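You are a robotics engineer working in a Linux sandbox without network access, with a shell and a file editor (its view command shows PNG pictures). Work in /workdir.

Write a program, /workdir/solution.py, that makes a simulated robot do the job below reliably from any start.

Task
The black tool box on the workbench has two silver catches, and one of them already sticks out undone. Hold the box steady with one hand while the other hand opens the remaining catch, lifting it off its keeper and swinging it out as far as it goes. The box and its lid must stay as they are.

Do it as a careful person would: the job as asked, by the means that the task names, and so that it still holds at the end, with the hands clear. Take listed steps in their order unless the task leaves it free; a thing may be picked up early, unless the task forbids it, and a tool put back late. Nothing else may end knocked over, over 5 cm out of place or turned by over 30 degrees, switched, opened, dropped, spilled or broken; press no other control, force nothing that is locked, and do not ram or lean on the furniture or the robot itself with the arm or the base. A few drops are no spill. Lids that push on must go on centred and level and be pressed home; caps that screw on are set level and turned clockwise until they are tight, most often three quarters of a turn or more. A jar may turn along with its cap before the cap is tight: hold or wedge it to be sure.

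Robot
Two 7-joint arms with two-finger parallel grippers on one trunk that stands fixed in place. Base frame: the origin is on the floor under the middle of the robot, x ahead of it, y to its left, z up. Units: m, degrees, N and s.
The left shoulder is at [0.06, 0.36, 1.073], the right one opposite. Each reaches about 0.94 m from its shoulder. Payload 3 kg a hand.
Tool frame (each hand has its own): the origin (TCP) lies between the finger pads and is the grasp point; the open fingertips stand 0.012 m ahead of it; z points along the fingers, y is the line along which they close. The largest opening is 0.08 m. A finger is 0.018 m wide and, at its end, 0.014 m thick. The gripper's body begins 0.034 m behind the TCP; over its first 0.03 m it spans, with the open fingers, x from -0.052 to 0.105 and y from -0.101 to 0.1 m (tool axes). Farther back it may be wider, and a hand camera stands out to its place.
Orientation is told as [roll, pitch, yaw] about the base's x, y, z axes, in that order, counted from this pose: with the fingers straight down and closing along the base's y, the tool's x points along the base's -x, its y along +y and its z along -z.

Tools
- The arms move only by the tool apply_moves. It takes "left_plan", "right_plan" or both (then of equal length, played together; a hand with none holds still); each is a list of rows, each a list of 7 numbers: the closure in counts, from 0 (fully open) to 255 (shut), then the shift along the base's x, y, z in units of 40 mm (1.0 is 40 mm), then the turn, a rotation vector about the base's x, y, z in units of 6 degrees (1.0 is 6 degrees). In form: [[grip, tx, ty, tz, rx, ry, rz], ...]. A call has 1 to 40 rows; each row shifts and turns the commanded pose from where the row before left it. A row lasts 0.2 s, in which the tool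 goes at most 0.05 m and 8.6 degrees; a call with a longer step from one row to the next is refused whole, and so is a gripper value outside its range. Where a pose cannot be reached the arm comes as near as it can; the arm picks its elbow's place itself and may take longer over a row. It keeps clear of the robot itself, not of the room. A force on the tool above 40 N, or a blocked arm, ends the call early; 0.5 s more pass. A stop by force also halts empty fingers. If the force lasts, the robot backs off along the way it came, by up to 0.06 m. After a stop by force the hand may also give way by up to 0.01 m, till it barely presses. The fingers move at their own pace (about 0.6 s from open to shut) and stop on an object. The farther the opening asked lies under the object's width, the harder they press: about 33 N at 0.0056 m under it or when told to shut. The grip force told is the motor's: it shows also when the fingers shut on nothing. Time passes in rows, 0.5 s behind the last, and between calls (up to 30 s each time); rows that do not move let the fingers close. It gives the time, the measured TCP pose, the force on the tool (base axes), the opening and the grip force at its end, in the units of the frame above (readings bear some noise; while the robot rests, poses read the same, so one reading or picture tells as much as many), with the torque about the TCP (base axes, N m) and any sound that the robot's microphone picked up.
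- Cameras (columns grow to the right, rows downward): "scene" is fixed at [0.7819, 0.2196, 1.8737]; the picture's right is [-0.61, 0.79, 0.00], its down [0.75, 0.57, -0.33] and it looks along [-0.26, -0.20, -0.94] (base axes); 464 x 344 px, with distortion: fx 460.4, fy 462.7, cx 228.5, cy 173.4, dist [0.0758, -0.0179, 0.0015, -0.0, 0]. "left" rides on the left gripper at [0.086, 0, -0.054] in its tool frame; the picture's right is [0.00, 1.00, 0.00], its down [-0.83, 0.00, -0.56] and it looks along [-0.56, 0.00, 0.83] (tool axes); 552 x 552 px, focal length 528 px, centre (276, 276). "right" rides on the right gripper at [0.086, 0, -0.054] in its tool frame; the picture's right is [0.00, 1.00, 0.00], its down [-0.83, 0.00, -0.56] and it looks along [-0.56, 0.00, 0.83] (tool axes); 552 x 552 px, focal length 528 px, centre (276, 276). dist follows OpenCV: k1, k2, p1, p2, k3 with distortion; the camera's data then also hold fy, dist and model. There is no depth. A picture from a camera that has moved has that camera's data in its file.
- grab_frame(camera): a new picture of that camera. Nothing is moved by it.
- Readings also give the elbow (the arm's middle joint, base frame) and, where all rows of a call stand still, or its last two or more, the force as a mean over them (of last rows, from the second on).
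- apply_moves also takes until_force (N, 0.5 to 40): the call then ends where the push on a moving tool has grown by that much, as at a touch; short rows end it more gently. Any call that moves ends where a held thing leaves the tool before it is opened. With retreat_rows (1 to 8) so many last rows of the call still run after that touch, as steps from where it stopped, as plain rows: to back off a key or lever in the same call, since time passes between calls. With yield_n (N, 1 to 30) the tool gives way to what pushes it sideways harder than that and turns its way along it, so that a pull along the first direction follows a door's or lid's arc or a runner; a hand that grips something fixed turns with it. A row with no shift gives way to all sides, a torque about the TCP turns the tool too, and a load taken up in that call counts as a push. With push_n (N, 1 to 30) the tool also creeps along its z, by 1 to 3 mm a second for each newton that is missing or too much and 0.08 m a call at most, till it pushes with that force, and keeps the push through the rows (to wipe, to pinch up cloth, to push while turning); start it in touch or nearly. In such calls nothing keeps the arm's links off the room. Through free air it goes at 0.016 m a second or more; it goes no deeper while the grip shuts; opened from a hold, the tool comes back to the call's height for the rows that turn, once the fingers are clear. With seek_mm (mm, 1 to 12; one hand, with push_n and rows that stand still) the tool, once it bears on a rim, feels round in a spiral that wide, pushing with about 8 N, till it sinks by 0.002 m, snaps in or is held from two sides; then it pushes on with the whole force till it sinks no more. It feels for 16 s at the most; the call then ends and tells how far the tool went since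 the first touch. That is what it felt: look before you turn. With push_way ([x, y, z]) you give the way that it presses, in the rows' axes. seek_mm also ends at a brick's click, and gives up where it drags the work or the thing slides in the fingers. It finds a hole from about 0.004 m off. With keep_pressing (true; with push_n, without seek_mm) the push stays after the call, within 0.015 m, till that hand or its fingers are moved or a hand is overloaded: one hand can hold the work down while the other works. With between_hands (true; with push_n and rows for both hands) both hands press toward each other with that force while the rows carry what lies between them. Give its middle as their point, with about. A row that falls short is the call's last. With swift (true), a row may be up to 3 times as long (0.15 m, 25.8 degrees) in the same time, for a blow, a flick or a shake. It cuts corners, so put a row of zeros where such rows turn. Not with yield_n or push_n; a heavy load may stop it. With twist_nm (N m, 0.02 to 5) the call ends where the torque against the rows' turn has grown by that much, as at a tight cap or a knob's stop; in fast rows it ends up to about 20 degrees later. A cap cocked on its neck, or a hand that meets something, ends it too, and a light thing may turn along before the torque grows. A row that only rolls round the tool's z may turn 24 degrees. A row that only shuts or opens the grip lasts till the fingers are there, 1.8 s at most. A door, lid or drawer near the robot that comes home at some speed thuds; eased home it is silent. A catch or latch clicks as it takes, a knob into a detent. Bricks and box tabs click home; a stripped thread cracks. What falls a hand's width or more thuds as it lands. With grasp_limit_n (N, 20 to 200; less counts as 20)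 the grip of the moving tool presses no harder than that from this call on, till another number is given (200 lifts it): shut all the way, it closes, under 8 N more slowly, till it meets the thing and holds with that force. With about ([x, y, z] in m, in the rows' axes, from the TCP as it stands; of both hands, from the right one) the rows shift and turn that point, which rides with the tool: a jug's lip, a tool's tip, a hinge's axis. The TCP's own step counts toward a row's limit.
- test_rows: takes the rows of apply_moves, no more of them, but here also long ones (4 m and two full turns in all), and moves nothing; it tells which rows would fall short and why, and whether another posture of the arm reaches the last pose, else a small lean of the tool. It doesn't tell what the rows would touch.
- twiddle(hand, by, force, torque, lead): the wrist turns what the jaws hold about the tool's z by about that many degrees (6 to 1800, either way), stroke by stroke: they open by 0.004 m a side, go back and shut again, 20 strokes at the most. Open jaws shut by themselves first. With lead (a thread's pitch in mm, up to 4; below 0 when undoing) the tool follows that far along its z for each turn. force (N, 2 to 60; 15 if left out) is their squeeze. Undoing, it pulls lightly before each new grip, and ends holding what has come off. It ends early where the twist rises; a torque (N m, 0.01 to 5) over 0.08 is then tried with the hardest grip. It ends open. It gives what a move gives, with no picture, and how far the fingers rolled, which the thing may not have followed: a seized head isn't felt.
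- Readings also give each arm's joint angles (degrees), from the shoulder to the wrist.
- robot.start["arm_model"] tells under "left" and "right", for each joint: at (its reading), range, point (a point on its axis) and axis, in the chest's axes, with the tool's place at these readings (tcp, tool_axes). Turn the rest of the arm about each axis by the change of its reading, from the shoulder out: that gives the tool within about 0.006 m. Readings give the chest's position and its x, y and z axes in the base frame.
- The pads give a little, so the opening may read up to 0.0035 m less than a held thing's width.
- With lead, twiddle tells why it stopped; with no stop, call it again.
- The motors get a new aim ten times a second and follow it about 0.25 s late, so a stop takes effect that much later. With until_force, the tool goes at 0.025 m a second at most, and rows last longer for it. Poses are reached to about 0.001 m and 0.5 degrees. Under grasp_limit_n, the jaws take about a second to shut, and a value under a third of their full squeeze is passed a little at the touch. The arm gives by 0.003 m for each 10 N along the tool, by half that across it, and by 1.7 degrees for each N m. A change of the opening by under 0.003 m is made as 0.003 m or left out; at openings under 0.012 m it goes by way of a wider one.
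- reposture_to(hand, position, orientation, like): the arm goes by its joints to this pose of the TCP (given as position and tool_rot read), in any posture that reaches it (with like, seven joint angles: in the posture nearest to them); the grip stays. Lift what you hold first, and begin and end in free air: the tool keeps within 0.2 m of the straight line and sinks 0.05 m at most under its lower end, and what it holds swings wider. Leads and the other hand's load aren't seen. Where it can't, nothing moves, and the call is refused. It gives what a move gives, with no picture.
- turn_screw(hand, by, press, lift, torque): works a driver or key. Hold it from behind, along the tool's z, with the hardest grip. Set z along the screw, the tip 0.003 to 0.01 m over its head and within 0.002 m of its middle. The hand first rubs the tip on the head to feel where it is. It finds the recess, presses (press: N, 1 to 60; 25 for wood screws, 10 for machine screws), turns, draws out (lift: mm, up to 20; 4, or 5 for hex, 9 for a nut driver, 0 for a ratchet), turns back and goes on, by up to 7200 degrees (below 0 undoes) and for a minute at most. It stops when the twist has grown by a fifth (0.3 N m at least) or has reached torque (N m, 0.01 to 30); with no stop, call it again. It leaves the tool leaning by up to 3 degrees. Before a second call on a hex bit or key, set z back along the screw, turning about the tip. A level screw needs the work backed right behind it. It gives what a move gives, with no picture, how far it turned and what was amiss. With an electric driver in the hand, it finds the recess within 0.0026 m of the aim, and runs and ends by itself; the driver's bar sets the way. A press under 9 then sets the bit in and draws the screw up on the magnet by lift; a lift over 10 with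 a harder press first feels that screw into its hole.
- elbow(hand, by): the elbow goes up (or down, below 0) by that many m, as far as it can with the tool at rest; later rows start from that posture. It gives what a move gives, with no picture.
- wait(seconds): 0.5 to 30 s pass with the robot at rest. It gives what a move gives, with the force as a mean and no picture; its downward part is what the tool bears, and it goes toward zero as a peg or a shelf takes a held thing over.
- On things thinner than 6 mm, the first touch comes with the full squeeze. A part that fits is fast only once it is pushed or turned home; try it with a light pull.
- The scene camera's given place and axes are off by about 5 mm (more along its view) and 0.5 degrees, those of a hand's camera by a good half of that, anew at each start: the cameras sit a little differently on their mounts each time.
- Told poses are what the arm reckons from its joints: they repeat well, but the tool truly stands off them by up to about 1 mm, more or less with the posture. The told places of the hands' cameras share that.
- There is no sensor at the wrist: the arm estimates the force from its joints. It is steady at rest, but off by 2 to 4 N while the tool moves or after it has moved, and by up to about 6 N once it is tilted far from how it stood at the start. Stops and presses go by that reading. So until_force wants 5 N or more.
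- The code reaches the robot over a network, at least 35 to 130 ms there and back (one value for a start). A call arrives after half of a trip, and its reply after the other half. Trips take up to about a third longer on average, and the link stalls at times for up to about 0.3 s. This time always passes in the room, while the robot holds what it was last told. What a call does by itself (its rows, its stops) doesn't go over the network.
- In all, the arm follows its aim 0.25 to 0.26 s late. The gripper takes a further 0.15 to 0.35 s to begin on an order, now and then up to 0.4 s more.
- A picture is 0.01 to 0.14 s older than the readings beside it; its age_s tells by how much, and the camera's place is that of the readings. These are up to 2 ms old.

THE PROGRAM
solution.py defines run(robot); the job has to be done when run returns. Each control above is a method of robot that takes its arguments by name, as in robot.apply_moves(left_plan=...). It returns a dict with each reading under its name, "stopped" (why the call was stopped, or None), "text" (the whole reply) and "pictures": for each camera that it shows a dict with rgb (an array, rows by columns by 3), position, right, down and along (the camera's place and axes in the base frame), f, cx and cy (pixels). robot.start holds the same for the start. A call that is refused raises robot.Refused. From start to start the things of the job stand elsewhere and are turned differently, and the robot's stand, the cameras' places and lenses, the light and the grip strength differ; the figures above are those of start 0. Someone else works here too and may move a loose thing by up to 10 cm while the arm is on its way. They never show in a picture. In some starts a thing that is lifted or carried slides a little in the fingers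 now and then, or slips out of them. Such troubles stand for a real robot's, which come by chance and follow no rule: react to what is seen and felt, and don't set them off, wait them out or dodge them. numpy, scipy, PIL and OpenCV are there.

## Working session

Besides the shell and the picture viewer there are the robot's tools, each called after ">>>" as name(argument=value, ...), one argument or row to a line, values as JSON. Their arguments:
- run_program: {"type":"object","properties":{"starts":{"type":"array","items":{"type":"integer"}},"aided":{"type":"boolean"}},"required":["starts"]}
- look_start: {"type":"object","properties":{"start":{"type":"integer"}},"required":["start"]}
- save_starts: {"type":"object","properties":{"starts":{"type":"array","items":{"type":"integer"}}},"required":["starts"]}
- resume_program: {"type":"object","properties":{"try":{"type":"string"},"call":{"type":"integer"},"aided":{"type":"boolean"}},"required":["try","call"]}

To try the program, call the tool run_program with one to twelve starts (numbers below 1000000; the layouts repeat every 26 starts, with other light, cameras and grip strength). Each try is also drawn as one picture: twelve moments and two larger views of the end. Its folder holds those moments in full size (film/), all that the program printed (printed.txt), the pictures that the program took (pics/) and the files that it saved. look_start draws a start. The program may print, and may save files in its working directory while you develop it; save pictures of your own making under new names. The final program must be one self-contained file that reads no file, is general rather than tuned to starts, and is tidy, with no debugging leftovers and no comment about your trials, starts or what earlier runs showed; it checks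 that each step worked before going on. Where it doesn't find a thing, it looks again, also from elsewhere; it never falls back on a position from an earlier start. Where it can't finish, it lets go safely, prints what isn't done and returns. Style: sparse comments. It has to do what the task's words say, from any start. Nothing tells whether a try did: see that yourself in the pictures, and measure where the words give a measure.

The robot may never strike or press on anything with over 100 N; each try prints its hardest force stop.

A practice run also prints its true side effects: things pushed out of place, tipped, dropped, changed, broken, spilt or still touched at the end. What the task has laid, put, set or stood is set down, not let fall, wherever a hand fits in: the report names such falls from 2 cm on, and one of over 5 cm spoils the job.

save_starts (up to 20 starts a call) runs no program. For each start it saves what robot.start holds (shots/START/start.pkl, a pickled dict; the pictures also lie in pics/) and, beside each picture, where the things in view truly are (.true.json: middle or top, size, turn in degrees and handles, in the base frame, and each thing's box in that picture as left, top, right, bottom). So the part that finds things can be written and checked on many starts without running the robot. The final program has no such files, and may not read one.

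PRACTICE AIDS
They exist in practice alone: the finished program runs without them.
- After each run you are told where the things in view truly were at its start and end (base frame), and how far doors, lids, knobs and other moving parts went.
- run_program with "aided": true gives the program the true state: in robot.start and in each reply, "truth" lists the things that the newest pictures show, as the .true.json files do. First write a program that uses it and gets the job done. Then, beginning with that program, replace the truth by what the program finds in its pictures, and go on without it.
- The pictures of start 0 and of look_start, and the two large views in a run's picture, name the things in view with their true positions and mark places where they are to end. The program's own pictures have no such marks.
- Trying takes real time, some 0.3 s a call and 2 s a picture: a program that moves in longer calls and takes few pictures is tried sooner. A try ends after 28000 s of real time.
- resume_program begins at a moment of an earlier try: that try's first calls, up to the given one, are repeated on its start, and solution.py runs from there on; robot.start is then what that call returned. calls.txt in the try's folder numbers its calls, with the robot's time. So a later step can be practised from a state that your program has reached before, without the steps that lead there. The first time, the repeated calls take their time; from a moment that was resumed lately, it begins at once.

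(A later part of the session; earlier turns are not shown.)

View /workdir/m.png

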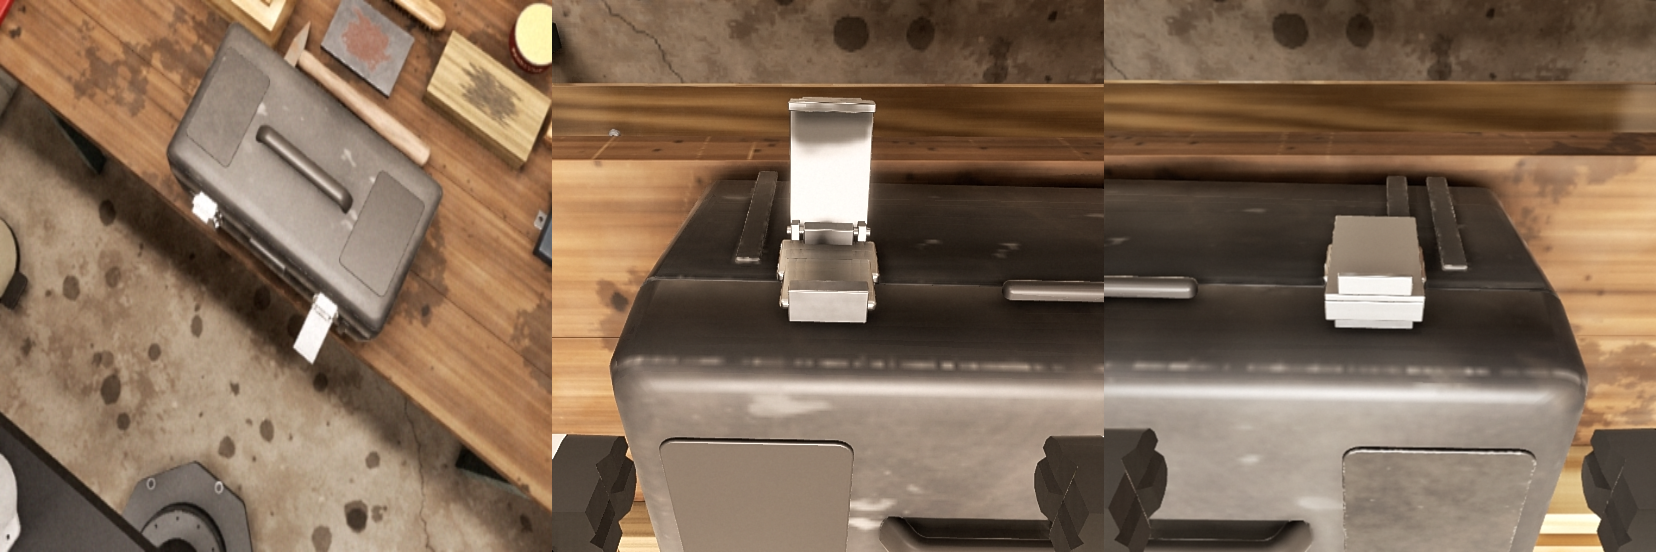

